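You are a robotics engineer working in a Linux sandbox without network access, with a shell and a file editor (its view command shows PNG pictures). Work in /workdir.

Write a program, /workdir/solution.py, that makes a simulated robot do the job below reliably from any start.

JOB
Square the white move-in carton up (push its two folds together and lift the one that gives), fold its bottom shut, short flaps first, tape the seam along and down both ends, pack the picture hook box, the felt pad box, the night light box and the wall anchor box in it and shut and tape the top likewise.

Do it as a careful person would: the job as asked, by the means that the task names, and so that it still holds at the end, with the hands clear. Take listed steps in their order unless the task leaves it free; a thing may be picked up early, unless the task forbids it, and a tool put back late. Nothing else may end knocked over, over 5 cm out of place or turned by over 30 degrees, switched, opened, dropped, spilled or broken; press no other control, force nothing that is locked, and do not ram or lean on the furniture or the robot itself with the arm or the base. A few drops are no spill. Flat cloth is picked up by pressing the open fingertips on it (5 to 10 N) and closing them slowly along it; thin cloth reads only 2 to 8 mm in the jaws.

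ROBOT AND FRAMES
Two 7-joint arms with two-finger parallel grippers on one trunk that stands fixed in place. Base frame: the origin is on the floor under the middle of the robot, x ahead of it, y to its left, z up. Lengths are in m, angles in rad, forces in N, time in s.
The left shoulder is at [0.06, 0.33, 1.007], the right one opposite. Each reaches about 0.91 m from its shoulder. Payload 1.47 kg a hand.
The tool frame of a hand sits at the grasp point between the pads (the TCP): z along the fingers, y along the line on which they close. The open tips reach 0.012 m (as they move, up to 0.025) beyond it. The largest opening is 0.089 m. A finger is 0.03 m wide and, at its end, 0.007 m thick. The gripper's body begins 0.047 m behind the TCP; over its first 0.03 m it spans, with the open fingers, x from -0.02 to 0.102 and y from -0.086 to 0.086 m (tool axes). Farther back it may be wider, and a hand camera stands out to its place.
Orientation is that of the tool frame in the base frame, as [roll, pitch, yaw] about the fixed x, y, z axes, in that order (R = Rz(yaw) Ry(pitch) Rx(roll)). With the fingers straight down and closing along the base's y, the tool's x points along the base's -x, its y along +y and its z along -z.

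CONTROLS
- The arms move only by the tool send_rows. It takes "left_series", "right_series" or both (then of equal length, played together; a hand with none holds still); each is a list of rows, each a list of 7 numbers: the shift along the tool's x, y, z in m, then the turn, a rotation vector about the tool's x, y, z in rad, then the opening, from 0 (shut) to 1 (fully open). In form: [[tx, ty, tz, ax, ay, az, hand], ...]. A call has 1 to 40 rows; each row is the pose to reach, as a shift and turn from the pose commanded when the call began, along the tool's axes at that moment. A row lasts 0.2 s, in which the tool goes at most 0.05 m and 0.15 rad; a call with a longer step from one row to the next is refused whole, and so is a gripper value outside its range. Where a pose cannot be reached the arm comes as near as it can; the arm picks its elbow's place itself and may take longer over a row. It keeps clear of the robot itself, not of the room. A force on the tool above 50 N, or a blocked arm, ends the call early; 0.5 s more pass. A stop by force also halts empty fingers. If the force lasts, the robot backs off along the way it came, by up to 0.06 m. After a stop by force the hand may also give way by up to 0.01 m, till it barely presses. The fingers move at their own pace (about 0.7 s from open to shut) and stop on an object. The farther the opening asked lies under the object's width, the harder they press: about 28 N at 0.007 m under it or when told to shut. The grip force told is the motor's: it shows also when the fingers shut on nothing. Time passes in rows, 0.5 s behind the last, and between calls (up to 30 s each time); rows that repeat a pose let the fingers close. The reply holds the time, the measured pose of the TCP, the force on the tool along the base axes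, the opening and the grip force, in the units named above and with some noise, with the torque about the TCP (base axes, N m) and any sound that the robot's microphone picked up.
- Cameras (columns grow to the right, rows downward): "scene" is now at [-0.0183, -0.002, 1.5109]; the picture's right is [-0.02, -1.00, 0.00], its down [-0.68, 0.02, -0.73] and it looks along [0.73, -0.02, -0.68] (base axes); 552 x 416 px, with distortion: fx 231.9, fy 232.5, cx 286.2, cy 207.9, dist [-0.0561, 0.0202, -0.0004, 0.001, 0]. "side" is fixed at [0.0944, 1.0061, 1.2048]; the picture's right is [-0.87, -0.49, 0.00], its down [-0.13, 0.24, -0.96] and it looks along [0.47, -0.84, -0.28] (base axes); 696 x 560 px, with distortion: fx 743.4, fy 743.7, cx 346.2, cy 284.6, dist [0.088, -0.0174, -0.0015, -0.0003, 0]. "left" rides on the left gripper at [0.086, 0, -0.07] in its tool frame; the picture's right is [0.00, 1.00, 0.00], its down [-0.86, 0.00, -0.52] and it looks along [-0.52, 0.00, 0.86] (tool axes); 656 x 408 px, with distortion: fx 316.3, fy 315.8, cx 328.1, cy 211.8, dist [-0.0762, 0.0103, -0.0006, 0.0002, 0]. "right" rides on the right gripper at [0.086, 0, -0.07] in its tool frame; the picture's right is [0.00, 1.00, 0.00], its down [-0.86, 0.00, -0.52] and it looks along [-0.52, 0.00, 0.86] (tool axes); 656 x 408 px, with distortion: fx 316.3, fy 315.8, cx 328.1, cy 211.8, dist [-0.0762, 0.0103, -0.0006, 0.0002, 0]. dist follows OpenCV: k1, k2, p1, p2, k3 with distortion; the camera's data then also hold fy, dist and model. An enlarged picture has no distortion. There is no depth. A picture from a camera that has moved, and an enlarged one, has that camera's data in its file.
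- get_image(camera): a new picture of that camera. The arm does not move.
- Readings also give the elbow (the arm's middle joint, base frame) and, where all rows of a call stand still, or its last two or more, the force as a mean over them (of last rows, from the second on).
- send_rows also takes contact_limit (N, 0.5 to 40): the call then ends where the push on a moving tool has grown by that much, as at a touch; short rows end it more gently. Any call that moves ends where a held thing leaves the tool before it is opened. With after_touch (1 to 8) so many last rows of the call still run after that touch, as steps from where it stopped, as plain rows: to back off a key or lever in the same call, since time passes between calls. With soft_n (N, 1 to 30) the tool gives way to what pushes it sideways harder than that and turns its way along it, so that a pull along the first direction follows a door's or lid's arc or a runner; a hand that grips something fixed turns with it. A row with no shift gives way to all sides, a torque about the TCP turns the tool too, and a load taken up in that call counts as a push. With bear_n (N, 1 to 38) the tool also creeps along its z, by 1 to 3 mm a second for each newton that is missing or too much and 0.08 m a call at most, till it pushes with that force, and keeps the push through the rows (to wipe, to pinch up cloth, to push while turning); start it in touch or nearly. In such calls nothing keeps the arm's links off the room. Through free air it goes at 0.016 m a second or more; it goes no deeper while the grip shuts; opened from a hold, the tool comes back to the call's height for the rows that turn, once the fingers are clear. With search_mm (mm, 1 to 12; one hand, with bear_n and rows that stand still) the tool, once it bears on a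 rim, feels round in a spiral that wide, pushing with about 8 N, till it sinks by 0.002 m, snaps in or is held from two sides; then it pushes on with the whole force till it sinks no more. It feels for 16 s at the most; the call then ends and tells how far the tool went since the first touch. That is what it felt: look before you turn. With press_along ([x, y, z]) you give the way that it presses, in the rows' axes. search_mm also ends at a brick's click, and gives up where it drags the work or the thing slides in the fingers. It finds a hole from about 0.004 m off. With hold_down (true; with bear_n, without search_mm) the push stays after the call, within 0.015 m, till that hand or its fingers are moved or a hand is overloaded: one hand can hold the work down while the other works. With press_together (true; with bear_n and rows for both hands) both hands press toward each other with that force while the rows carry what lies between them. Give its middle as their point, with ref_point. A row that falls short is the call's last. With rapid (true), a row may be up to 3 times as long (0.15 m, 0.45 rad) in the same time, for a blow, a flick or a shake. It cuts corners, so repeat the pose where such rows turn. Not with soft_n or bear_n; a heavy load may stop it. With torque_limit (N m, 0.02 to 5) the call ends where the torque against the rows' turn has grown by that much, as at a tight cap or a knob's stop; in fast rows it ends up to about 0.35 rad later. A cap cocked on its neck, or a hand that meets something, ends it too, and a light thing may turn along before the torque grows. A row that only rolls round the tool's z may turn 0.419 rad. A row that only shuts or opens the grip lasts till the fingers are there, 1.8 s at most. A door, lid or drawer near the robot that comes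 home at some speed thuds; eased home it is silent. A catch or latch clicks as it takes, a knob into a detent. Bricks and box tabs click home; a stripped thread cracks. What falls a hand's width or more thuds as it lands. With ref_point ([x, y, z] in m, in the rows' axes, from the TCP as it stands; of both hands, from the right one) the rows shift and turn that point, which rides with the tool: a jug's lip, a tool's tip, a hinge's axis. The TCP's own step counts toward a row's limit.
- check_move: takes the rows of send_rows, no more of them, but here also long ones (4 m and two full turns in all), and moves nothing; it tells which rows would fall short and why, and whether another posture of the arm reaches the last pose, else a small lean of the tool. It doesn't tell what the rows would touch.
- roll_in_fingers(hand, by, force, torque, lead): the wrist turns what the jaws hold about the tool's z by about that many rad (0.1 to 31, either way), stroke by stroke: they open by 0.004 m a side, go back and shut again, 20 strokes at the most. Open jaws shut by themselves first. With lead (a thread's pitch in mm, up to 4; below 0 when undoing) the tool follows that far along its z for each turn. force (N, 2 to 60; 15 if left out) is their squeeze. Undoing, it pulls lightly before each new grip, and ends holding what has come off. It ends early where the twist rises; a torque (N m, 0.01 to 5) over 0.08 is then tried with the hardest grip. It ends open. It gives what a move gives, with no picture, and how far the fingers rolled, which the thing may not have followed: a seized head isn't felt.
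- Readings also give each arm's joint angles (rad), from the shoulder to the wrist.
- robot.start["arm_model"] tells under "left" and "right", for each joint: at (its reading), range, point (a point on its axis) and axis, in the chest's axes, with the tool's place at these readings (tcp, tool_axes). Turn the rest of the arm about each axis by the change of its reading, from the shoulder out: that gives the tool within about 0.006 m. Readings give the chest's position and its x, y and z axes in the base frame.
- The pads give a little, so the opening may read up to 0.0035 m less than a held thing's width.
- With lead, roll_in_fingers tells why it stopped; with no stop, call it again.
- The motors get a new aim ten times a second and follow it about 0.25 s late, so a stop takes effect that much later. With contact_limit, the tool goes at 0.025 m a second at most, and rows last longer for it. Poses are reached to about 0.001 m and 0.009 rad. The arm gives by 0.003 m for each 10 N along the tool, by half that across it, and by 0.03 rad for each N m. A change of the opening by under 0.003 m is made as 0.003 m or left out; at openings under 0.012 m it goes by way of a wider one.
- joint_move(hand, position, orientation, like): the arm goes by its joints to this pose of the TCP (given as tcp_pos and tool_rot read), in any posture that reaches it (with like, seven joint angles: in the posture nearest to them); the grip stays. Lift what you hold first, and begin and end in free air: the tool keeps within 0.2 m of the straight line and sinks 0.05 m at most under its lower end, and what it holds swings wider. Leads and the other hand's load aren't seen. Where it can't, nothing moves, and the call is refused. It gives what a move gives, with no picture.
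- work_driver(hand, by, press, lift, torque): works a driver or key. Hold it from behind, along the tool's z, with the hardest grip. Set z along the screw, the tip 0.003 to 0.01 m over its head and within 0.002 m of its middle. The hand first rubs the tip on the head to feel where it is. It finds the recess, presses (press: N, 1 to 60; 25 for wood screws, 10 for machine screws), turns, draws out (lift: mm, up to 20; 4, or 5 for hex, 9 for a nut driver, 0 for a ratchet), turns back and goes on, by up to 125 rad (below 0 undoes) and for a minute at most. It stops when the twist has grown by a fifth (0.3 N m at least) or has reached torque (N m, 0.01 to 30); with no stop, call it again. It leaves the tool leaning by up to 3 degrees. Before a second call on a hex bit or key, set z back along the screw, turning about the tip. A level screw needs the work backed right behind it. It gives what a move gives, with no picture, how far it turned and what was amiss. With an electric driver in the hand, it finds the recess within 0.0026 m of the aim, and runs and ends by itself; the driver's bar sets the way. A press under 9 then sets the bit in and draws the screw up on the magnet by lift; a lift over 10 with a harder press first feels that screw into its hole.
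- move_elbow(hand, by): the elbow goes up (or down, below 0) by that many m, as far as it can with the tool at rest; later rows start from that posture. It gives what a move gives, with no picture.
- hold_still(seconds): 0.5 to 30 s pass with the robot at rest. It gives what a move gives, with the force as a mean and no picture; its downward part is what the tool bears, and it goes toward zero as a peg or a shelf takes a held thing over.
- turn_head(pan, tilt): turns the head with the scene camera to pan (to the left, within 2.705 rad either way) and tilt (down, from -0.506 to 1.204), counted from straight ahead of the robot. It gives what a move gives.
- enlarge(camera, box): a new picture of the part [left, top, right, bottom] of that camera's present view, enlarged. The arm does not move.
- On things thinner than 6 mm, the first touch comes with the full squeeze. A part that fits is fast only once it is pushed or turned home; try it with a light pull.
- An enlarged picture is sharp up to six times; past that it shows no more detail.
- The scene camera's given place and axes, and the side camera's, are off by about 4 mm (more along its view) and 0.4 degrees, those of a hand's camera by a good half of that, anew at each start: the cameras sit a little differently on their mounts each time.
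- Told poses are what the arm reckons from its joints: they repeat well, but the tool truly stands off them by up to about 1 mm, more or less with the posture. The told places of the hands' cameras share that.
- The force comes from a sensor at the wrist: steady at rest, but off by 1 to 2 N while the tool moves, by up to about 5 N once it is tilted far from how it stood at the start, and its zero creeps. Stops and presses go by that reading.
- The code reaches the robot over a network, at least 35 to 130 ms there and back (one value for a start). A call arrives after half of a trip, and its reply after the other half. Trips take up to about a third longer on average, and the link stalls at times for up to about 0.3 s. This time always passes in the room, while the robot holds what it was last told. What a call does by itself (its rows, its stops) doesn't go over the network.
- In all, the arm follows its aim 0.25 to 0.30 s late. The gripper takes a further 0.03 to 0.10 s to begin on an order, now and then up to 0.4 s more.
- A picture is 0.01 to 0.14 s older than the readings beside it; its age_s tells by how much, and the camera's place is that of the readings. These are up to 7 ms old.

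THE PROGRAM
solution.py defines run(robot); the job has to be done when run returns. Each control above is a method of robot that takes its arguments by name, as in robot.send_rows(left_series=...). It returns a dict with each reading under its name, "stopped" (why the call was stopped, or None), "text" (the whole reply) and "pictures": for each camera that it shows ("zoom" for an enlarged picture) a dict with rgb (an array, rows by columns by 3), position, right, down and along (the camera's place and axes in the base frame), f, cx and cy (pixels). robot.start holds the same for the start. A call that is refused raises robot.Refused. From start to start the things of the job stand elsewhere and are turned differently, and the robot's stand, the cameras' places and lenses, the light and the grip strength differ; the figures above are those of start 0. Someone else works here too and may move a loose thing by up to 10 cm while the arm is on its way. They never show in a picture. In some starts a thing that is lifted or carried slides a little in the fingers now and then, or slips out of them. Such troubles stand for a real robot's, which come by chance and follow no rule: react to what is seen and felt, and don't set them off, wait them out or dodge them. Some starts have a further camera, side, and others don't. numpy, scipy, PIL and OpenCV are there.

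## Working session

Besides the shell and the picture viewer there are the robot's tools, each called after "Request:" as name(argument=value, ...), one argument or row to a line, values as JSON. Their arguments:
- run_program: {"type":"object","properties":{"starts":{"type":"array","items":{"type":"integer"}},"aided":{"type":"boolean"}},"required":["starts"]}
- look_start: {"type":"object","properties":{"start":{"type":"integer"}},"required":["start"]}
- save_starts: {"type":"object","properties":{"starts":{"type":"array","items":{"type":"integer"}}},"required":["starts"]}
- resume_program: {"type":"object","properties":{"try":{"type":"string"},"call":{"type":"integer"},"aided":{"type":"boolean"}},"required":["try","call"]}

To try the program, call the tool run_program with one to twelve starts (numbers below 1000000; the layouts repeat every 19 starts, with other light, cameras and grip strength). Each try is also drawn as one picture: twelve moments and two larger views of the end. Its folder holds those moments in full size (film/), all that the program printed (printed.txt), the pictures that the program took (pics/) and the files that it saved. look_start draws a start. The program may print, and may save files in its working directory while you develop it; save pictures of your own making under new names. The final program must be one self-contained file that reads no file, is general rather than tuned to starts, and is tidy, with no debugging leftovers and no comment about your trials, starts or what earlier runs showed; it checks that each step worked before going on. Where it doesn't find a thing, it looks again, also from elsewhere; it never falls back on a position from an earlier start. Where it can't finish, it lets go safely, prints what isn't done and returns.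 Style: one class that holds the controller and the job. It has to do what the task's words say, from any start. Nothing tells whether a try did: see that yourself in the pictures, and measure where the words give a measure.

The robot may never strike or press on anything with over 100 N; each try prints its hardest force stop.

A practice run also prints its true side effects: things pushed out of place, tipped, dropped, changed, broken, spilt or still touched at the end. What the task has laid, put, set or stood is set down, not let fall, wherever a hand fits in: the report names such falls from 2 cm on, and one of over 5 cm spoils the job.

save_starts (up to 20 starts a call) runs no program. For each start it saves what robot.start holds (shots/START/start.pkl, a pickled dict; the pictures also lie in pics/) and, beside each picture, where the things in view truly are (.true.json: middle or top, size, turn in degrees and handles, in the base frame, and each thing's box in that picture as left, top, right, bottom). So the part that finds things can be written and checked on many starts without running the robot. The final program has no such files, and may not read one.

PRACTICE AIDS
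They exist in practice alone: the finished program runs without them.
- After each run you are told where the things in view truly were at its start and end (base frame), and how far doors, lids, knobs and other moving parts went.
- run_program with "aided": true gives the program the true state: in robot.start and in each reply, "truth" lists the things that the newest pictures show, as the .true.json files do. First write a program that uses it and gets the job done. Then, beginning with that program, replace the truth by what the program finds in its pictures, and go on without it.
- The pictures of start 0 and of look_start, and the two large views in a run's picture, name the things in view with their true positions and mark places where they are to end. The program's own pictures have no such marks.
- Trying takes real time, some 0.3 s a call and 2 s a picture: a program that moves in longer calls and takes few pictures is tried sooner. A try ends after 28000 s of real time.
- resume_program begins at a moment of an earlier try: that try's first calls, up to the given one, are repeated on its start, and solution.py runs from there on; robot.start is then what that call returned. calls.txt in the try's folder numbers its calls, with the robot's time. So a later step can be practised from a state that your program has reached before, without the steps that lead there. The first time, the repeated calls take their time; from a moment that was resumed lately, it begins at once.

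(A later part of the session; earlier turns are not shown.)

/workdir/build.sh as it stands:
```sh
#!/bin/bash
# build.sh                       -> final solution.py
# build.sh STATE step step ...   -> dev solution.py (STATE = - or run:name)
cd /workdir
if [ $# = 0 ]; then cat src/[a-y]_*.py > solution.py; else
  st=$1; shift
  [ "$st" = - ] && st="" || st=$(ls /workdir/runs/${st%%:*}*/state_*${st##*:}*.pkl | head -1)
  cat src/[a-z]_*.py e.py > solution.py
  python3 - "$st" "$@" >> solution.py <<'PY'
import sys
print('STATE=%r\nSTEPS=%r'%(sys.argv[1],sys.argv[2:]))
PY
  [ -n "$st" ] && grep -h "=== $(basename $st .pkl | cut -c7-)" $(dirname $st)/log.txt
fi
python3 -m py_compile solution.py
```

Request:
run_program(
  starts=[167,180,148,129],
  aided=true,
)

```text
start 167: the program ran to its end; ended at 365 s after 146 calls; force stops 0; side effects: none; picture: runs/109_start167/film.png
truly, at the start (base frame, m): picture hook box middle [0.682, 0.032, 0.766], turned 79.0 degrees; white move-in carton inside top [0.754, -0.347, 0.818], turned 90.0 degrees; felt pad box middle [0.704, 0.146, 0.763], turned 79.0 degrees; night light box middle [0.584, 0.05, 0.768], turned 79.0 degrees; wall anchor box middle [0.606, 0.164, 0.765], turned 79.0 degrees; white move-in carton left top flap middle [0.624, -0.382, 0.748], turned to 0.0 degrees (shut 90.0, open 0.0); white move-in carton front top flap middle [0.62, -0.347, 0.742], turned to 0.0 degrees (shut 90.0, open 0.0); spares board middle [0.644, 0.098, 0.744], turned 79.0 degrees; white move-in carton back top flap middle [0.62, -0.197, 0.751], turned to 0.0 degrees (shut 90.0, open 0.0); white move-in carton left wall middle [0.709, -0.382, 0.748], turned to 2.0 degrees (shut 90.0, open 0.0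); white move-in carton right top flap middle [0.624, -0.162, 0.744], turned to -0.0 degrees (shut 90.0, open 0.0); white move-in carton back wall middle [0.709, -0.197, 0.751], turned to 178.0 degrees (shut 90.0, open 0.0); white move-in carton left bottom flap middle [0.794, -0.382, 0.748], turned to 0.0 degrees (shut 90.0, open 0.0)
truly, at the end (base frame, m): white move-in carton middle [0.587, -0.168, 0.742], turned 113.0 degrees; picture hook box middle [0.683, 0.035, 0.766], turned 79.0 degrees; white move-in carton inside top [0.628, -0.151, 0.818], turned 113.0 degrees; felt pad box middle [0.704, 0.149, 0.763], turned 79.0 degrees; night light box middle [0.584, 0.053, 0.768], turned 80.0 degrees; wall anchor box middle [0.606, 0.167, 0.765], turned 80.0 degrees; white move-in carton right wall middle [0.545, -0.07, 0.819], turned to 93.9 degrees (shut 90.0, open 0.0); white move-in carton right top flap middle [0.467, -0.103, 0.818], turned to -0.1 degrees (shut 90.0, open 0.0); white move-in carton right bottom flap middle [0.624, -0.038, 0.818], turned to 1.4 degrees (shut 90.0, open 0.0); white move-in carton back wall middle [0.591, -0.178, 0.895], turned to 86.1 degrees (shut 90.0, open 0.0); white move-in carton back top flap middle [0.509, -0.212, 0.895], turned to 0.7 degrees (shut 90.0, open 0.0); white move-in carton left top flap middle [0.555, -0.309, 0.818], turned to 0.0 degrees (shut 90.0, open 0.0); white move-in carton back bottom flap middle [0.673, -0.143, 0.895], turned to 0.5 degrees (shut 90.0, open 0.0); white move-in carton left wall middle [0.633, -0.276, 0.818], turned to 93.9 degrees (shut 90.0, open 0.0); spares board middle [0.644, 0.102, 0.744], turned 80.0 degrees; white move-in carton front top flap middle [0.505, -0.203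, 0.742], turned to 0.9 degrees (shut 90.0, open 0.0)
truly, parts that move: white move-in carton left top flap turns from 90 (shut) to 0 (open) degrees: 0 at the start, 0 to 0 on the way, 0 at the end; white move-in carton front top flap turns from 90 (shut) to 0 (open) degrees: 0 at the start, -0.2 to 0.9 on the way, 0.9 at the end; white move-in carton back top flap turns from 90 (shut) to 0 (open) degrees: 0 at the start, 0 to 0.7 on the way, 0.7 at the end; white move-in carton left wall turns from 90 (shut) to 0 (open) degrees: 2 at the start, 2 to 135 on the way, 93.9 at the end; white move-in carton right top flap turns from 90 (shut) to 0 (open) degrees: -0 at the start, -0.1 to -0 on the way, -0.1 at the end; white move-in carton back wall turns from 90 (shut) to 0 (open) degrees: 178 at the start, 45 to 178 on the way, 86.1 at the end; white move-in carton left bottom flap turns from 90 (shut) to 0 (open) degrees: 0 at the start, 0 to 0.1 on the way, 0.1 at the end; white move-in carton right wall turns from 90 (shut) to 0 (open) degrees: 2 at the start, 2 to 135 on the way, 93.9 at the end

start 180: the program ran to its end; ended at 345 s after 147 calls; force stops 0; side effects: none; picture: runs/109_start180/film.png
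truly, at the start (base frame, m): picture hook box middle [0.69, 0.113, 0.766], turned -175.0 degrees; white move-in carton inside top [0.601, -0.226, 0.818], turned -100.0 degrees; felt pad box middle [0.575, 0.103, 0.763], turned -175.0 degrees; night light box middle [0.699, 0.013, 0.768], turned -175.0 degrees; wall anchor box middle [0.583, 0.003, 0.765], turned -175.0 degrees; white move-in carton back bottom flap middle [0.532, -0.366, 0.751], turned to 0.0 degrees (shut 90.0, open 0.0); white move-in carton front bottom flap middle [0.557, -0.219, 0.742], turned to 0.0 degrees (shut 90.0, open 0.0); white move-in carton left bottom flap middle [0.567, -0.185, 0.748], turned to 0.0 degrees (shut 90.0, open 0.0); white move-in carton right bottom flap middle [0.53, -0.402, 0.744], turned to -0.0 degrees (shut 90.0, open 0.0); white move-in carton back wall middle [0.62, -0.381, 0.751], turned to 178.0 degrees (shut 90.0, open 0.0); white move-in carton left wall middle [0.651, -0.199, 0.748], turned to 2.0 degrees (shut 90.0, open 0.0); white move-in carton right wall middle [0.614, -0.416, 0.744], turned to 2.0 degrees (shut 90.0, open 0.0); white move-in carton back top flap middle [0.707, -0.396, 0.751], turned to 0.0 degrees (shut 90.0, open 0.0); white move-in carton front top flap middle [0.733, -0.248, 0.742], turned to 0.0 degrees (shut 90.0, open 0.0); white move-in carton left top flap middle [0.735, -0.213, 0.748], turned to 0.0 degrees (shut 90.0, open 0.0); red tape gun middle [0.586, -0.562, 0.769], turned 7.0 degrees
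truly, at the end (base frame, m): white move-in carton middle [0.473, -0.219, 0.742], turned -91.0 degrees; picture hook box middle [0.673, 0.082, 0.766], turned -169.0 degrees; white move-in carton inside top [0.428, -0.219, 0.818], turned -91.0 degrees; felt pad box middle [0.559, 0.061, 0.763], turned -169.0 degrees; night light box middle [0.691, -0.016, 0.768], turned -169.0 degrees; wall anchor box middle [0.583, -0.027, 0.765], turned -172.0 degrees; white move-in carton right wall middle [0.471, -0.327, 0.819], turned to 92.8 degrees (shut 90.0, open 0.0); white move-in carton right bottom flap middle [0.386, -0.326, 0.819], turned to -0.3 degrees (shut 90.0, open 0.0); white move-in carton right top flap middle [0.556, -0.329, 0.819], turned to -0.3 degrees (shut 90.0, open 0.0); white move-in carton back wall middle [0.473, -0.212, 0.895], turned to 87.2 degrees (shut 90.0, open 0.0); white move-in carton back bottom flap middle [0.384, -0.21, 0.895], turned to 0.7 degrees (shut 90.0, open 0.0); white move-in carton back top flap middle [0.562, -0.213, 0.895], turned to 0.6 degrees (shut 90.0, open 0.0); red tape gun middle [0.586, -0.562, 0.769], turned 7.0 degrees; white move-in carton left wall middle [0.475, -0.104, 0.819], turned to 92.8 degrees (shut 90.0, open 0.0); white move-in carton left bottom flap middle [0.39, -0.102, 0.819], turned to 0.1 degrees (shut 90.0, open 0.0); white move-in carton left top flap middle [0.56, -0.105, 0.819], turned to 0.1 degrees (shut 90.0, open 0.0)
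truly, parts that move: white move-in carton back bottom flap turns from 90 (shut) to 0 (open) degrees: 0 at the start, 0 to 0.7 on the way, 0.7 at the end; white move-in carton front bottom flap turns from 90 (shut) to 0 (open) degrees: 0 at the start, 0 to 1.2 on the way, 0.8 at the end; white move-in carton left bottom flap turns from 90 (shut) to 0 (open) degrees: 0 at the start, 0 to 0.1 on the way, 0.1 at the end; white move-in carton right bottom flap turns from 90 (shut) to 0 (open) degrees: -0 at the start, -0.3 to -0 on the way, -0.3 at the end; white move-in carton back wall turns from 90 (shut) to 0 (open) degrees: 178 at the start, 45 to 178 on the way, 87.2 at the end; white move-in carton left wall turns from 90 (shut) to 0 (open) degrees: 2 at the start, 2 to 135 on the way, 92.8 at the end; white move-in carton right wall turns from 90 (shut) to 0 (open) degrees: 2 at the start, 2 to 135 on the way, 92.8 at the end; white move-in carton back top flap turns from 90 (shut) to 0 (open) degrees: 0 at the start, 0 to 0.6 on the way, 0.6 at the end

start 148: the program ran to its end; ended at 345 s after 137 calls; force stops 0; side effects: none; picture: runs/109_start148/film.png
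truly, at the start (base frame, m): white move-in carton middle [0.709, -0.347, 0.742], turned 90.0 degrees; picture hook box middle [0.682, 0.032, 0.766], turned 79.0 degrees; white move-in carton inside top [0.754, -0.347, 0.818], turned 90.0 degrees; felt pad box middle [0.704, 0.145, 0.763], turned 79.0 degrees; night light box middle [0.584, 0.05, 0.768], turned 79.0 degrees; wall anchor box middle [0.606, 0.164, 0.765], turned 79.0 degrees; white move-in carton back top flap middle [0.62, -0.197, 0.751], turned to 0.0 degrees (shut 90.0, open 0.0); white move-in carton front top flap middle [0.62, -0.347, 0.742], turned to 0.0 degrees (shut 90.0, open 0.0); white move-in carton left top flap middle [0.624, -0.382, 0.748], turned to 0.0 degrees (shut 90.0, open 0.0); white move-in carton right top flap middle [0.624, -0.162, 0.744], turned to -0.0 degrees (shut 90.0, open 0.0)
truly, at the end (base frame, m): white move-in carton middle [0.583, -0.198, 0.742], turned 118.0 degrees; picture hook box middle [0.682, 0.032, 0.766], turned 79.0 degrees; white move-in carton inside top [0.623, -0.177, 0.818], turned 118.0 degrees; felt pad box middle [0.704, 0.145, 0.763], turned 79.0 degrees; night light box middle [0.584, 0.05, 0.768], turned 79.0 degrees; wall anchor box middle [0.606, 0.164, 0.765], turned 79.0 degrees; white move-in carton right wall middle [0.533, -0.102, 0.819], turned to 92.8 degrees (shut 90.0, open 0.0); white move-in carton right top flap middle [0.458, -0.142, 0.819], turned to -0.2 degrees (shut 90.0, open 0.0); white move-in carton right bottom flap middle [0.608, -0.063, 0.819], turned to -0.2 degrees (shut 90.0, open 0.0); white move-in carton back wall middle [0.587, -0.205, 0.895], turned to 87.2 degrees (shut 90.0, open 0.0); white move-in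 carton back top flap middle [0.508, -0.246, 0.895], turned to 0.9 degrees (shut 90.0, open 0.0); white move-in carton left top flap middle [0.561, -0.34, 0.819], turned to 0.1 degrees (shut 90.0, open 0.0); white move-in carton back bottom flap middle [0.665, -0.163, 0.895], turned to 0.5 degrees (shut 90.0, open 0.0); white move-in carton left wall middle [0.637, -0.3, 0.819], turned to 92.8 degrees (shut 90.0, open 0.0); spares board middle [0.644, 0.098, 0.744], turned 79.0 degrees; white move-in carton front top flap middle [0.504, -0.239, 0.742], turned to 0.8 degrees (shut 90.0, open 0.0)
truly, parts that move: white move-in carton back top flap turns from 90 (shut) to 0 (open) degrees: 0 at the start, 0 to 0.9 on the way, 0.9 at the end; white move-in carton front top flap turns from 90 (shut) to 0 (open) degrees: 0 at the start, -0.2 to 1.2 on the way, 0.8 at the end; white move-in carton left top flap turns from 90 (shut) to 0 (open) degrees: 0 at the start, 0 to 0.1 on the way, 0.1 at the end; white move-in carton right top flap turns from 90 (shut) to 0 (open) degrees: -0 at the start, -0.2 to -0 on the way, -0.2 at the end; white move-in carton back wall turns from 90 (shut) to 0 (open) degrees: 178 at the start, 45 to 178 on the way, 87.2 at the end; white move-in carton left wall turns from 90 (shut) to 0 (open) degrees: 2 at the start, 2 to 135 on the way, 92.8 at the end; white move-in carton right wall turns from 90 (shut) to 0 (open) degrees: 2 at the start, 2 to 135 on the way, 92.8 at the end; white move-in carton back bottom flap turns from 90 (shut) to 0 (open) degrees: 0 at the start, 0 to 0.5 on the way, 0.5 at the end

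start 129: the program ran to its end; ended at 351 s after 148 calls; force stops 1, the hardest at 50 N; side effects: none; picture: runs/109_start129/film.png
truly, at the start (base frame, m): white move-in carton middle [0.709, -0.347, 0.742], turned 90.0 degrees; picture hook box middle [0.682, 0.032, 0.766], turned 79.0 degrees; white move-in carton inside top [0.754, -0.347, 0.818], turned 90.0 degrees; felt pad box middle [0.704, 0.145, 0.763], turned 79.0 degrees; night light box middle [0.584, 0.05, 0.768], turned 79.0 degrees; wall anchor box middle [0.606, 0.164, 0.765], turned 79.0 degrees; spares board middle [0.644, 0.098, 0.744], turned 79.0 degrees; white move-in carton back top flap middle [0.62, -0.197, 0.751], turned to 0.0 degrees (shut 90.0, open 0.0); white move-in carton right top flap middle [0.624, -0.162, 0.744], turned to -0.0 degrees (shut 90.0, open 0.0); white move-in carton front top flap middle [0.62, -0.347, 0.742], turned to 0.0 degrees (shut 90.0, open 0.0); white move-in carton left top flap middle [0.624, -0.382, 0.748], turned to 0.0 degrees (shut 90.0, open 0.0); white move-in carton right wall middle [0.709, -0.162, 0.744], turned to 2.0 degrees (shut 90.0, open 0.0)
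truly, at the end (base frame, m): white move-in carton middle [0.587, -0.176, 0.742], turned 115.0 degrees; picture hook box middle [0.682, 0.032, 0.766], turned 79.0 degrees; white move-in carton inside top [0.628, -0.157, 0.818], turned 115.0 degrees; felt pad box middle [0.704, 0.145, 0.763], turned 79.0 degrees; night light box middle [0.585, 0.05, 0.768], turned 80.0 degrees; wall anchor box middle [0.606, 0.164, 0.765], turned 79.0 degrees; white move-in carton right wall middle [0.542, -0.077, 0.819], turned to 92.8 degrees (shut 90.0, open 0.0); white move-in carton right top flap middle [0.465, -0.113, 0.819], turned to -0.3 degrees (shut 90.0, open 0.0); white move-in carton right bottom flap middle [0.62, -0.043, 0.818], turned to 1.1 degrees (shut 90.0, open 0.0); white move-in carton back wall middle [0.59, -0.183, 0.895], turned to 87.2 degrees (shut 90.0, open 0.0); white move-in carton back top flap middle [0.51, -0.22, 0.895], turned to 0.7 degrees (shut 90.0, open 0.0); white move-in carton left top flap middle [0.558, -0.316, 0.819], turned to 0.0 degrees (shut 90.0, open 0.0); white move-in carton back bottom flap middle [0.671, -0.146, 0.895], turned to 0.4 degrees (shut 90.0, open 0.0); white move-in carton left wall middle [0.635, -0.281, 0.819], turned to 92.8 degrees (shut 90.0, open 0.0); spares board middle [0.644, 0.098, 0.744], turned 79.0 degrees; white move-in carton front top flap middle [0.506, -0.213, 0.743], turned to 1.2 degrees (shut 90.0, open 0.0)
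truly, parts that move: white move-in carton back top flap turns from 90 (shut) to 0 (open) degrees: 0 at the start, 0 to 0.7 on the way, 0.7 at the end; white move-in carton right top flap turns from 90 (shut) to 0 (open) degrees: -0 at the start, -0.3 to -0 on the way, -0.3 at the end; white move-in carton front top flap turns from 90 (shut) to 0 (open) degrees: 0 at the start, -0.2 to 1.2 on the way, 1.2 at the end; white move-in carton left top flap turns from 90 (shut) to 0 (open) degrees: 0 at the start, 0 to 0 on the way, 0 at the end; white move-in carton right wall turns from 90 (shut) to 0 (open) degrees: 2 at the start, 2 to 135 on the way, 92.8 at the end; white move-in carton back wall turns from 90 (shut) to 0 (open) degrees: 178 at the start, 45 to 178 on the way, 87.2 at the end; white move-in carton left wall turns from 90 (shut) to 0 (open) degrees: 2 at the start, 2 to 135 on the way, 92.8 at the end; white move-in carton back bottom flap turns from 90 (shut) to 0 (open) degrees: 0 at the start, 0 to 0.4 on the way, 0.4 at the end
```

```bash
cd /workdir; grep -v '^  fit' runs/109_start180/log.txt | cut -c1-250 | sed -n '28,175p' | grep -E 'found|LIFT|spot|Trouble|pad=|hook=|ligh=|anch=|C='
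```

```text
35 R0.490,-0.310,0.767 F-2.4,0.9,-5.4 QR-0.2,0.2,0.3,2.5,-0.3,0.3,0.5 | C=0.520,-0.208,0.742/-102/0
36 R0.485,-0.310,0.782 F0.2,-0.1,0.2 QR-0.3,0.2,0.3,2.5,-0.2,0.3,0.4 | C=0.519,-0.208,0.742/-102/0
  spot (0.5056,-0.2860,-101.8) -> (0.4956,-0.2860,-101.8) room 0.016 foot 0.024 reach [0.138 0.22  0.223 0.222 0.134 0.059]
  note LIFT from 2 (0.5056,-0.2860,-101.8)
47 L0.528,-0.089,0.765 F-1.7,-7.6,-2.7 R0.452,-0.445,0.779 F1.6,7.6,0.7 w0.0515 | C=0.520,-0.212,0.742/-102/0
48 L0.529,-0.088,0.765 F-2.2,-9.4,-2.7 R0.456,-0.426,0.845 F1.2,6.9,-1.6 w0.0512 | C=0.521,-0.211,0.742/-102/0 lw=29
51 L0.530,-0.083,0.775 F-0.4,-12.2,-5.3 R0.468,-0.373,0.901 F3.4,9.2,-11.3 w0.0518 | C=0.521,-0.212,0.749/-102/4 lw=63 anch=0.583,0.004,0.765/-175/0
!! Trouble: dev break at 62
52 L0.529,-0.085,0.775 F-2.1,-7.5,0.2 R0.468,-0.371,0.898 F2.7,5.9,-6.9 w0.0685 | C=0.520,-0.214,0.749/-102/4 lw=61
53 L0.526,-0.091,0.776 F-0.8,-0.9,0.7 R0.468,-0.368,0.955 F0.2,0.6,0.0 | C=0.517,-0.219,0.775/-102/9 lw=51
54 L0.526,-0.090,0.776 F-0.9,-1.7,1.2 | C=0.516,-0.226,0.774/-102/8 lw=56 anch=0.584,0.004,0.765/-175/0
55 L0.525,-0.091,0.836 F-0.9,0.4,-0.2 | C=0.520,-0.204,0.742/-102/0 lw=17
  found 18 (0.5056,-0.2795,-101.6) lw=16 
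  note LIFT from 12 (0.5056,-0.2795,-101.6)
65 L0.526,-0.086,0.765 F0.5,-6.6,-3.8 R0.453,-0.434,0.805 F1.4,4.2,-0.7 | C=0.520,-0.209,0.742/-102/0 lw=18
  spot (0.5056,-0.2795,-101.6) -> (0.4856,-0.2895,-101.6) room 0.019 foot 0.014 reach [0.144 0.214 0.214 0.213 0.141 0.05 ]
66 L0.506,-0.097,0.765 F-1.8,-4.2,-3.2 R0.437,-0.428,0.845 F0.7,2.9,-0.4 | C=0.500,-0.221,0.742/-102/0 lw=35
67 L0.507,-0.090,0.781 F-1.5,-3.3,4.0 R0.454,-0.348,0.908 F1.1,3.9,-6.5 w0.0525 QL-0.3,1.0,1.0,1.9,-0.3,0.4,0.4 | C=0.500,-0.223,0.753/-101/6 lw=81
!! Trouble: dev break at 75
68 L0.506,-0.092,0.782 F-0.9,-1.1,1.5 R0.453,-0.347,0.904 F0.6,1.2,0.3 QL-0.3,1.0,1.0,1.9,-0.3,0.4,0.4 | C=0.498,-0.224,0.754/-102/6 lw=79
69 R0.453,-0.347,0.964 F0.4,0.8,0.5 | C=0.498,-0.224,0.784/-102/10 lw=62
70 L0.506,-0.091,0.781 F-0.7,-0.8,1.8 QL-0.3,1.0,1.0,1.9,-0.3,0.4,0.4 | C=0.497,-0.230,0.789/-102/10 lw=63
71 L0.506,-0.092,0.843 F-0.7,0.2,0.2 | C=0.507,-0.181,0.742/-104/0 ftf=1 lw=25
  found 26 (0.4906,-0.2565,-103.4) lw=25 
  note LIFT from 20 (0.4906,-0.2565,-103.4)
81 L0.519,-0.064,0.773 F1.3,-5.0,-8.7 R0.435,-0.402,0.823 F0.1,0.5,0.0 | C=0.507,-0.180,0.742/-104/0 pad=0.565,0.086,0.763/-172/0 ligh=0.693,0.003,0.768/-172/0 hook=0.679,0.102,0.766/-172/0 boar=0.629,0.045,0.744/-172/0 anch=0.579,-0.012,0.765/-172/0
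  spot (0.4906,-0.2565,-103.4) -> (0.4906,-0.2865,-103.4) room 0.019 foot 0.017 reach [0.135 0.209 0.217 0.217 0.129 0.053]
82 L0.520,-0.092,0.774 F0.3,-6.6,-9.3 R0.438,-0.423,0.844 F0.1,2.9,-0.8 | C=0.506,-0.207,0.742/-105/0 lw=27 pad=0.558,0.060,0.763/-169/0 ligh=0.691,-0.017,0.768/-169/0 hook=0.672,0.081,0.766/-169/0 boar=0.625,0.022,0.744/-169/0 anch=0.578,-0.038,0.76
83 L0.520,-0.080,0.791 F-1.0,-2.7,3.8 R0.464,-0.314,0.912 F0.0,2.9,-2.2 QL-0.3,1.0,1.0,1.9,0.1,0.4,0.1 | C=0.501,-0.214,0.745/-104/2 lw=91 pad=0.559,0.060,0.763/-169/0 hook=0.673,0.082,0.766/-169/0 anch=0.579,-0.035,0.765/-170/0
!! Trouble: dev break at 90
84 R0.463,-0.314,0.909 F0.5,1.7,-0.2 | C=0.501,-0.210,0.742/-104/0 lw=81
85 L0.519,-0.082,0.792 F-0.7,0.4,4.3 R0.464,-0.315,0.970 F0.1,0.7,0.2 QL-0.3,1.0,1.0,1.9,0.1,0.4,0.1 | C=0.503,-0.203,0.774/-104/17 lw=58
86 L0.520,-0.082,0.794 F-0.5,-0.3,-1.0 QL-0.3,1.0,1.0,1.9,0.1,0.4,0.1 | C=0.502,-0.208,0.776/-103/18 lw=59 anch=0.581,-0.031,0.765/-171/0
87 L0.519,-0.082,0.851 F-0.9,0.2,4.4 | C=0.503,-0.202,0.776/-103/18 lw=57 anch=0.580,-0.030,0.765/-171/0
88 R0.380,-0.640,1.080 F0.0,0.1,-0.2 | C=0.494,-0.241,0.742/-103/0 lw=28
  found 26 (0.4826,-0.3207,-103.5) lw=28 
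  note LIFT from 20 (0.4826,-0.3207,-103.5)
100 L0.508,-0.129,0.765 F-0.5,-3.0,-0.8 R0.427,-0.468,0.824 F0.8,3.2,-1.3 | C=0.492,-0.251,0.742/-103/0 lw=26
  spot (0.4826,-0.3207,-103.5) -> (0.4926,-0.2907,-103.5) room 0.016 foot 0.019 reach [0.13  0.212 0.219 0.219 0.125 0.055]
101 L0.518,-0.099,0.765 F-1.0,-3.3,-0.4 R0.439,-0.427,0.845 F0.8,2.9,-1.3 | C=0.502,-0.221,0.742/-104/0 lw=35
102 L0.519,-0.096,0.765 F1.8,1.6,0.3 R0.443,-0.409,0.872 F0.0,-0.1,0.4 stopped in row 5 (right hand): the held thing left the tool; the commanded pose is now the measured one | C=0.502,-0.219,0.744/-104/1 lw=44 pad=0.559,0.061,0.763/-169/0 ligh=0.691
103 L0.524,-0.072,0.798 F-0.7,-3.0,2.8 R0.475,-0.279,0.905 F-0.1,2.2,-4.6 | C=0.504,-0.219,0.743/-103/1 lw=104 anch=0.582,-0.030,0.765/-171/0
!! Trouble: dev break at 103
104 L0.524,-0.074,0.799 F-0.4,-0.4,0.4 R0.474,-0.279,0.902 F0.2,1.2,-0.7 | C=0.504,-0.218,0.742/-103/0 lw=100
105 R0.475,-0.279,0.963 F0.2,0.9,-0.3 | C=0.506,-0.208,0.771/-103/16 lw=78
106 L0.525,-0.072,0.800 F-0.6,-1.4,-2.4 | C=0.504,-0.217,0.771/-103/16 lw=81 anch=0.583,-0.027,0.765/-172/0
107 L0.525,-0.071,0.858 F-0.9,-2.3,2.2 | C=0.503,-0.218,0.793/-104/5 lw=95
108 L0.524,-0.073,0.858 F-0.1,0.7,0.5 R0.380,-0.640,1.080 F0.0,-0.4,-0.1 | C=0.498,-0.237,0.742/-97/0 fbf=1 lw=41 boar=0.625,0.023,0.744/-170/0
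  found 42 (0.4911,-0.3152,-96.4) lw=41 
  note LIFT from 36 (0.4911,-0.3152,-96.4)
119 L0.493,-0.122,0.765 F0.5,-3.8,-1.4 R0.456,-0.450,0.857 F0.8,3.5,-2.4 | C=0.498,-0.246,0.742/-96/0 lw=40
  spot (0.4911,-0.3152,-96.4) -> (0.4811,-0.2852,-96.4) room 0.018 foot 0.018 reach [0.172 0.232 0.215 0.21  0.174 0.054]
120 L0.483,-0.092,0.765 F0.0,-3.0,-0.2 R0.446,-0.419,0.857 F0.3,4.1,-3.1 | C=0.488,-0.217,0.742/-96/0 lw=41
121 L0.486,-0.065,0.798 F-0.2,-2.2,2.5 R0.463,-0.276,0.905 F0.1,2.3,-4.4 QL-0.5,1.1,1.1,2.1,-0.2,0.2,0.3 | C=0.488,-0.214,0.743/-96/1 lw=104
!! Trouble: dev break at 110
123 R0.462,-0.276,0.903 F0.3,1.3,-0.8 | C=0.489,-0.212,0.742/-96/0 lw=100
124 L0.486,-0.066,0.799 F-0.4,0.2,0.8 R0.462,-0.276,0.963 F0.2,0.9,-0.3 QL-0.5,1.1,1.1,2.1,-0.2,0.2,0.3 | C=0.489,-0.204,0.768/-96/14 lw=80
125 L0.486,-0.066,0.798 F-0.5,-1.5,1.3 QL-0.5,1.1,1.1,2.1,-0.2,0.2,0.3 | C=0.488,-0.213,0.769/-96/14 lw=84
126 L0.485,-0.065,0.859 F-0.1,-2.4,2.0 QL-0.6,1.0,1.2,2.1,-0.1,0.3,0.3 | C=0.477,-0.220,0.790/-98/7 lw=98
127 L0.486,-0.066,0.858 F-0.1,-0.1,0.7 R0.379,-0.640,1.080 F0.0,0.2,-0.2 QL-0.6,1.0,1.2,2.1,-0.1,0.3,0.3 | C=0.461,-0.225,0.742/-91/0 kbf=1 ktf=1 lw=53
  found 50 (0.4652,-0.3030,-91.0) lw=52 
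  note LIFT from 44 (0.4652,-0.3030,-91.0)
139 L0.449,-0.109,0.765 F0.4,-5.2,-2.5 R0.443,-0.427,0.870 F0.6,3.5,-3.3 | C=0.461,-0.233,0.742/-91/0 lw=48
  spot (0.4652,-0.3030,-91.0) -> (0.4752,-0.2930,-91.0) room 0.020 foot 0.021 reach [0.191 0.254 0.216 0.206 0.201 0.063]
140 L0.458,-0.101,0.765 F0.9,-3.1,-3.1 R0.453,-0.418,0.871 F0.9,4.7,-4.7 | C=0.471,-0.225,0.742/-91/0
141 L0.459,-0.074,0.798 F0.3,-2.4,3.2 R0.456,-0.285,0.905 F-0.3,1.6,-3.7 QL-0.5,1.1,1.1,2.2,-0.4,0.0,0.5 | C=0.473,-0.222,0.742/-91/0 lw=105
142 L0.463,0.110,0.982 F-0.4,0.0,0.7 R0.456,-0.235,0.874 F-0.1,0.9,-0.9 | C=0.472,-0.221,0.742/-91/0 lw=130
143 L0.464,0.166,1.038 F-0.2,0.2,0.9 R0.457,-0.226,0.865 F0.6,2.1,-4.1 | C=0.473,-0.219,0.742/-91/0 lw=135
  found 98 (0.4732,-0.3115,-91.0) lw=92 
```

```bash
cd /workdir; grep -v '^  fit' runs/109_start129/log.txt | cut -c1-250 | grep -B14 -A6 -iE 'force on|50 N|above'
```

```text
42 L0.541,-0.032,0.949 F0.6,-0.5,-0.3 R0.546,-0.427,0.935 F1.0,-0.4,-0.2 | 
44 L0.541,-0.032,0.787 F0.6,-0.3,0.0 R0.547,-0.427,0.774 F0.4,-0.3,-0.3 | 
45 R0.546,-0.427,0.765 F0.8,0.0,-0.2 TOUCH | 
46 R0.546,-0.427,0.768 F0.5,-0.1,0.3 | 
47 L0.541,-0.032,0.775 F-0.1,0.8,-0.5 TOUCH | ligh=0.585,0.050,0.768/80/0
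48 L0.541,-0.031,0.779 F-0.2,0.0,-0.6 | 
49 L0.543,-0.047,0.779 F0.8,-5.6,-2.2 w0.0511 R0.546,-0.410,0.765 F0.6,5.4,-0.8 | C=0.562,-0.289,0.742/90/0
50 L0.546,-0.061,0.843 F-0.2,-13.3,-2.4 w0.0532 R0.546,-0.415,0.765 F-0.4,11.8,1.4 | C=0.562,-0.296,0.761/90/10
51 L0.546,-0.065,0.853 F0.5,-15.1,-3.4 w0.0536 R0.546,-0.417,0.765 F-0.1,13.8,1.9 | C=0.562,-0.299,0.764/90/11
52 L0.545,-0.077,0.862 F-1.1,-6.8,-0.7 w0.0521 R0.546,-0.415,0.766 F-0.1,7.5,1.1 | C=0.562,-0.293,0.743/90/1 lw=33
53 L0.545,-0.122,0.902 F2.2,-8.6,-10.6 w0.0521 R0.546,-0.417,0.776 F2.6,8.0,1.4 | C=0.562,-0.290,0.749/90/4 lw=64
!! Trouble: dev break at 62
  where attempt:1857 square_up:1094 lift_fold:2085 lift_fold:1134 play:1116 cut:2082
=== trouble53 call 53 t=92 carton (0.5639,-0.2146,90.7) L0.4,0.6,0.4,1.5,0.1,0.8,0.7 R-0.5,0.5,0.1,2.0,0.5,0.9,-0.8
54 L0.545,-0.122,0.900 F0.3,-2.8,-0.7 R0.546,-0.414,0.778 F2.0,2.1,-2.8 stopped in row 1 (left hand): the force on the tool passed its limit at 50 N (the readings are from after the stop); the commanded pose is now the mea | C=0.563,-0.297,0.743/91/1
55 L0.545,-0.123,0.900 F-0.1,-1.5,-0.3 | C=0.563,-0.297,0.746/90/2 lw=50
56 L0.544,-0.122,0.960 F-0.2,-0.1,-0.5 R0.546,-0.412,0.776 F1.9,-0.4,0.2 | C=0.563,-0.293,0.742/90/0 lw=15
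57 R0.380,-0.639,1.079 F-0.5,0.4,0.3 | 
58 L0.406,0.513,1.072 F0.0,0.2,-0.3 | 
59 L0.379,0.641,1.073 F-0.6,0.2,-0.1 | 
60 L0.380,0.640,1.080 F-0.5,0.2,-0.1 | 
```

```bash
cd /workdir; ./build.sh; wc -l solution.py; awk 'length>120' solution.py; python3 -m pyflakes solution.py 2>&1 | head; grep -n '#' solution.py | cut -c1-170
```

```text
1887 solution.py
python3.13: No module named pyflakes
21:# The carton: walls between their creases, card and flaps.
23:SHORT_HINGE = HEIGHT / 2 - 0.004          # above the walls' middle
24:SHEAR = 2                                 # degrees by which the creases spring back with the short flaps folded in
27:ON_FLAPS = TABLE + FLAP + HEIGHT / 2      # height of the walls' middle, bottom up
28:ON_END = TABLE + (LENGTH + CARD) / 2      # the same, standing on an end
29:UPRIGHT = TABLE + (HEIGHT + CARD) / 2     # the same, standing on its bottom
31:# How its upper flaps may stand: the left, the near, the right and the far one, in degrees inward.
35:SPREAD = {"left": -35, "right": -85}      # beyond where the long flaps rest while the carton is packed
37:# The boxes in packing order, with the colours of their lids. They go into two stacks across the seam.
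45:BOARD = TABLE + 0.009                     # what they lie on at first
46:FLOOR = TABLE + 0.009                     # of the upright carton
47:STACKS = ((0.032, 26), (-0.043, 0))       # near edge along the seam, and the lean that clears the end wall
48:BOX_PITCH = 20                            # of the fingers, which keeps the camera above the carton's rim
50:# The tape gun lying on its side; x runs from the middle of its roll toward its tip.
53:GUN_RIM = np.array([0.106, -0.064, TABLE + 0.001])   # what it leans on when it is tilted
57:HANDLE = (0.023, 0.033)                   # as the jaws read it, across and from top to bottom
59:# How it comes to rest after a fall, and to where it is then tipped: rolled about its handle, with its tip raised.
63:                (0.03, -30, 180), (0.07, 50, 0), (0.03, 50, 0))      # from the butt, lean toward it, camera's heading
64:TAPE_ENDS = {ON_FLAPS: 0.066, UPRIGHT: 0.050}        # how far the roller goes down an end wall
65:NEAR_LEAN = 63                            # of the gun at the near wall, which it then meets almost end on
68:FAST, EASY, SLOW = 0.04, 0.012, 0.004     # metres a row
74:SIGHT_DOUBT = np.array([0.006] * 3 + [0.007] * 3)    # of the scene camera's place and axes
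75:LENS_DOUBT = np.linspace(0.96, 1.04, 9)              # of a hand camera's scale
368:GUN_PARTS = (      # the red hub and handle, the orange tape, and the plate
540:    # Moving the arms
691:        for hand in goals:      # A row that falls short under load leaves the robot with another aim than is noted.
721:    # Looking
976:    # Squaring the carton up
1090:                self.lift_fold(self.carton, angle - 6)      # Fingers that come too high would miss the fold.
1123:        if start > 2:           # In sinking back it has crept away from the lifting hand.
1126:        while start == 2:       # It rises as one plate, under a growing, shallow push, until its creases give.
1144:    # Turning it over
1280:    # Folding the flaps
1390:        place = self.carton = self.glimpse(standing(UPRIGHT, FAR_UP), 0.03, 7) or place     # The push slides it.
1446:    # Packing
1537:        if not rests or self.pose(hand).at[2] > pose.at[2] + 0.024:      # It may have slid down in the jaws.
1589:    # Taping
1725:            for _ in range(3):      # A push across the handle pries the jaws, so the force may level off.
1824:    # The whole job
```

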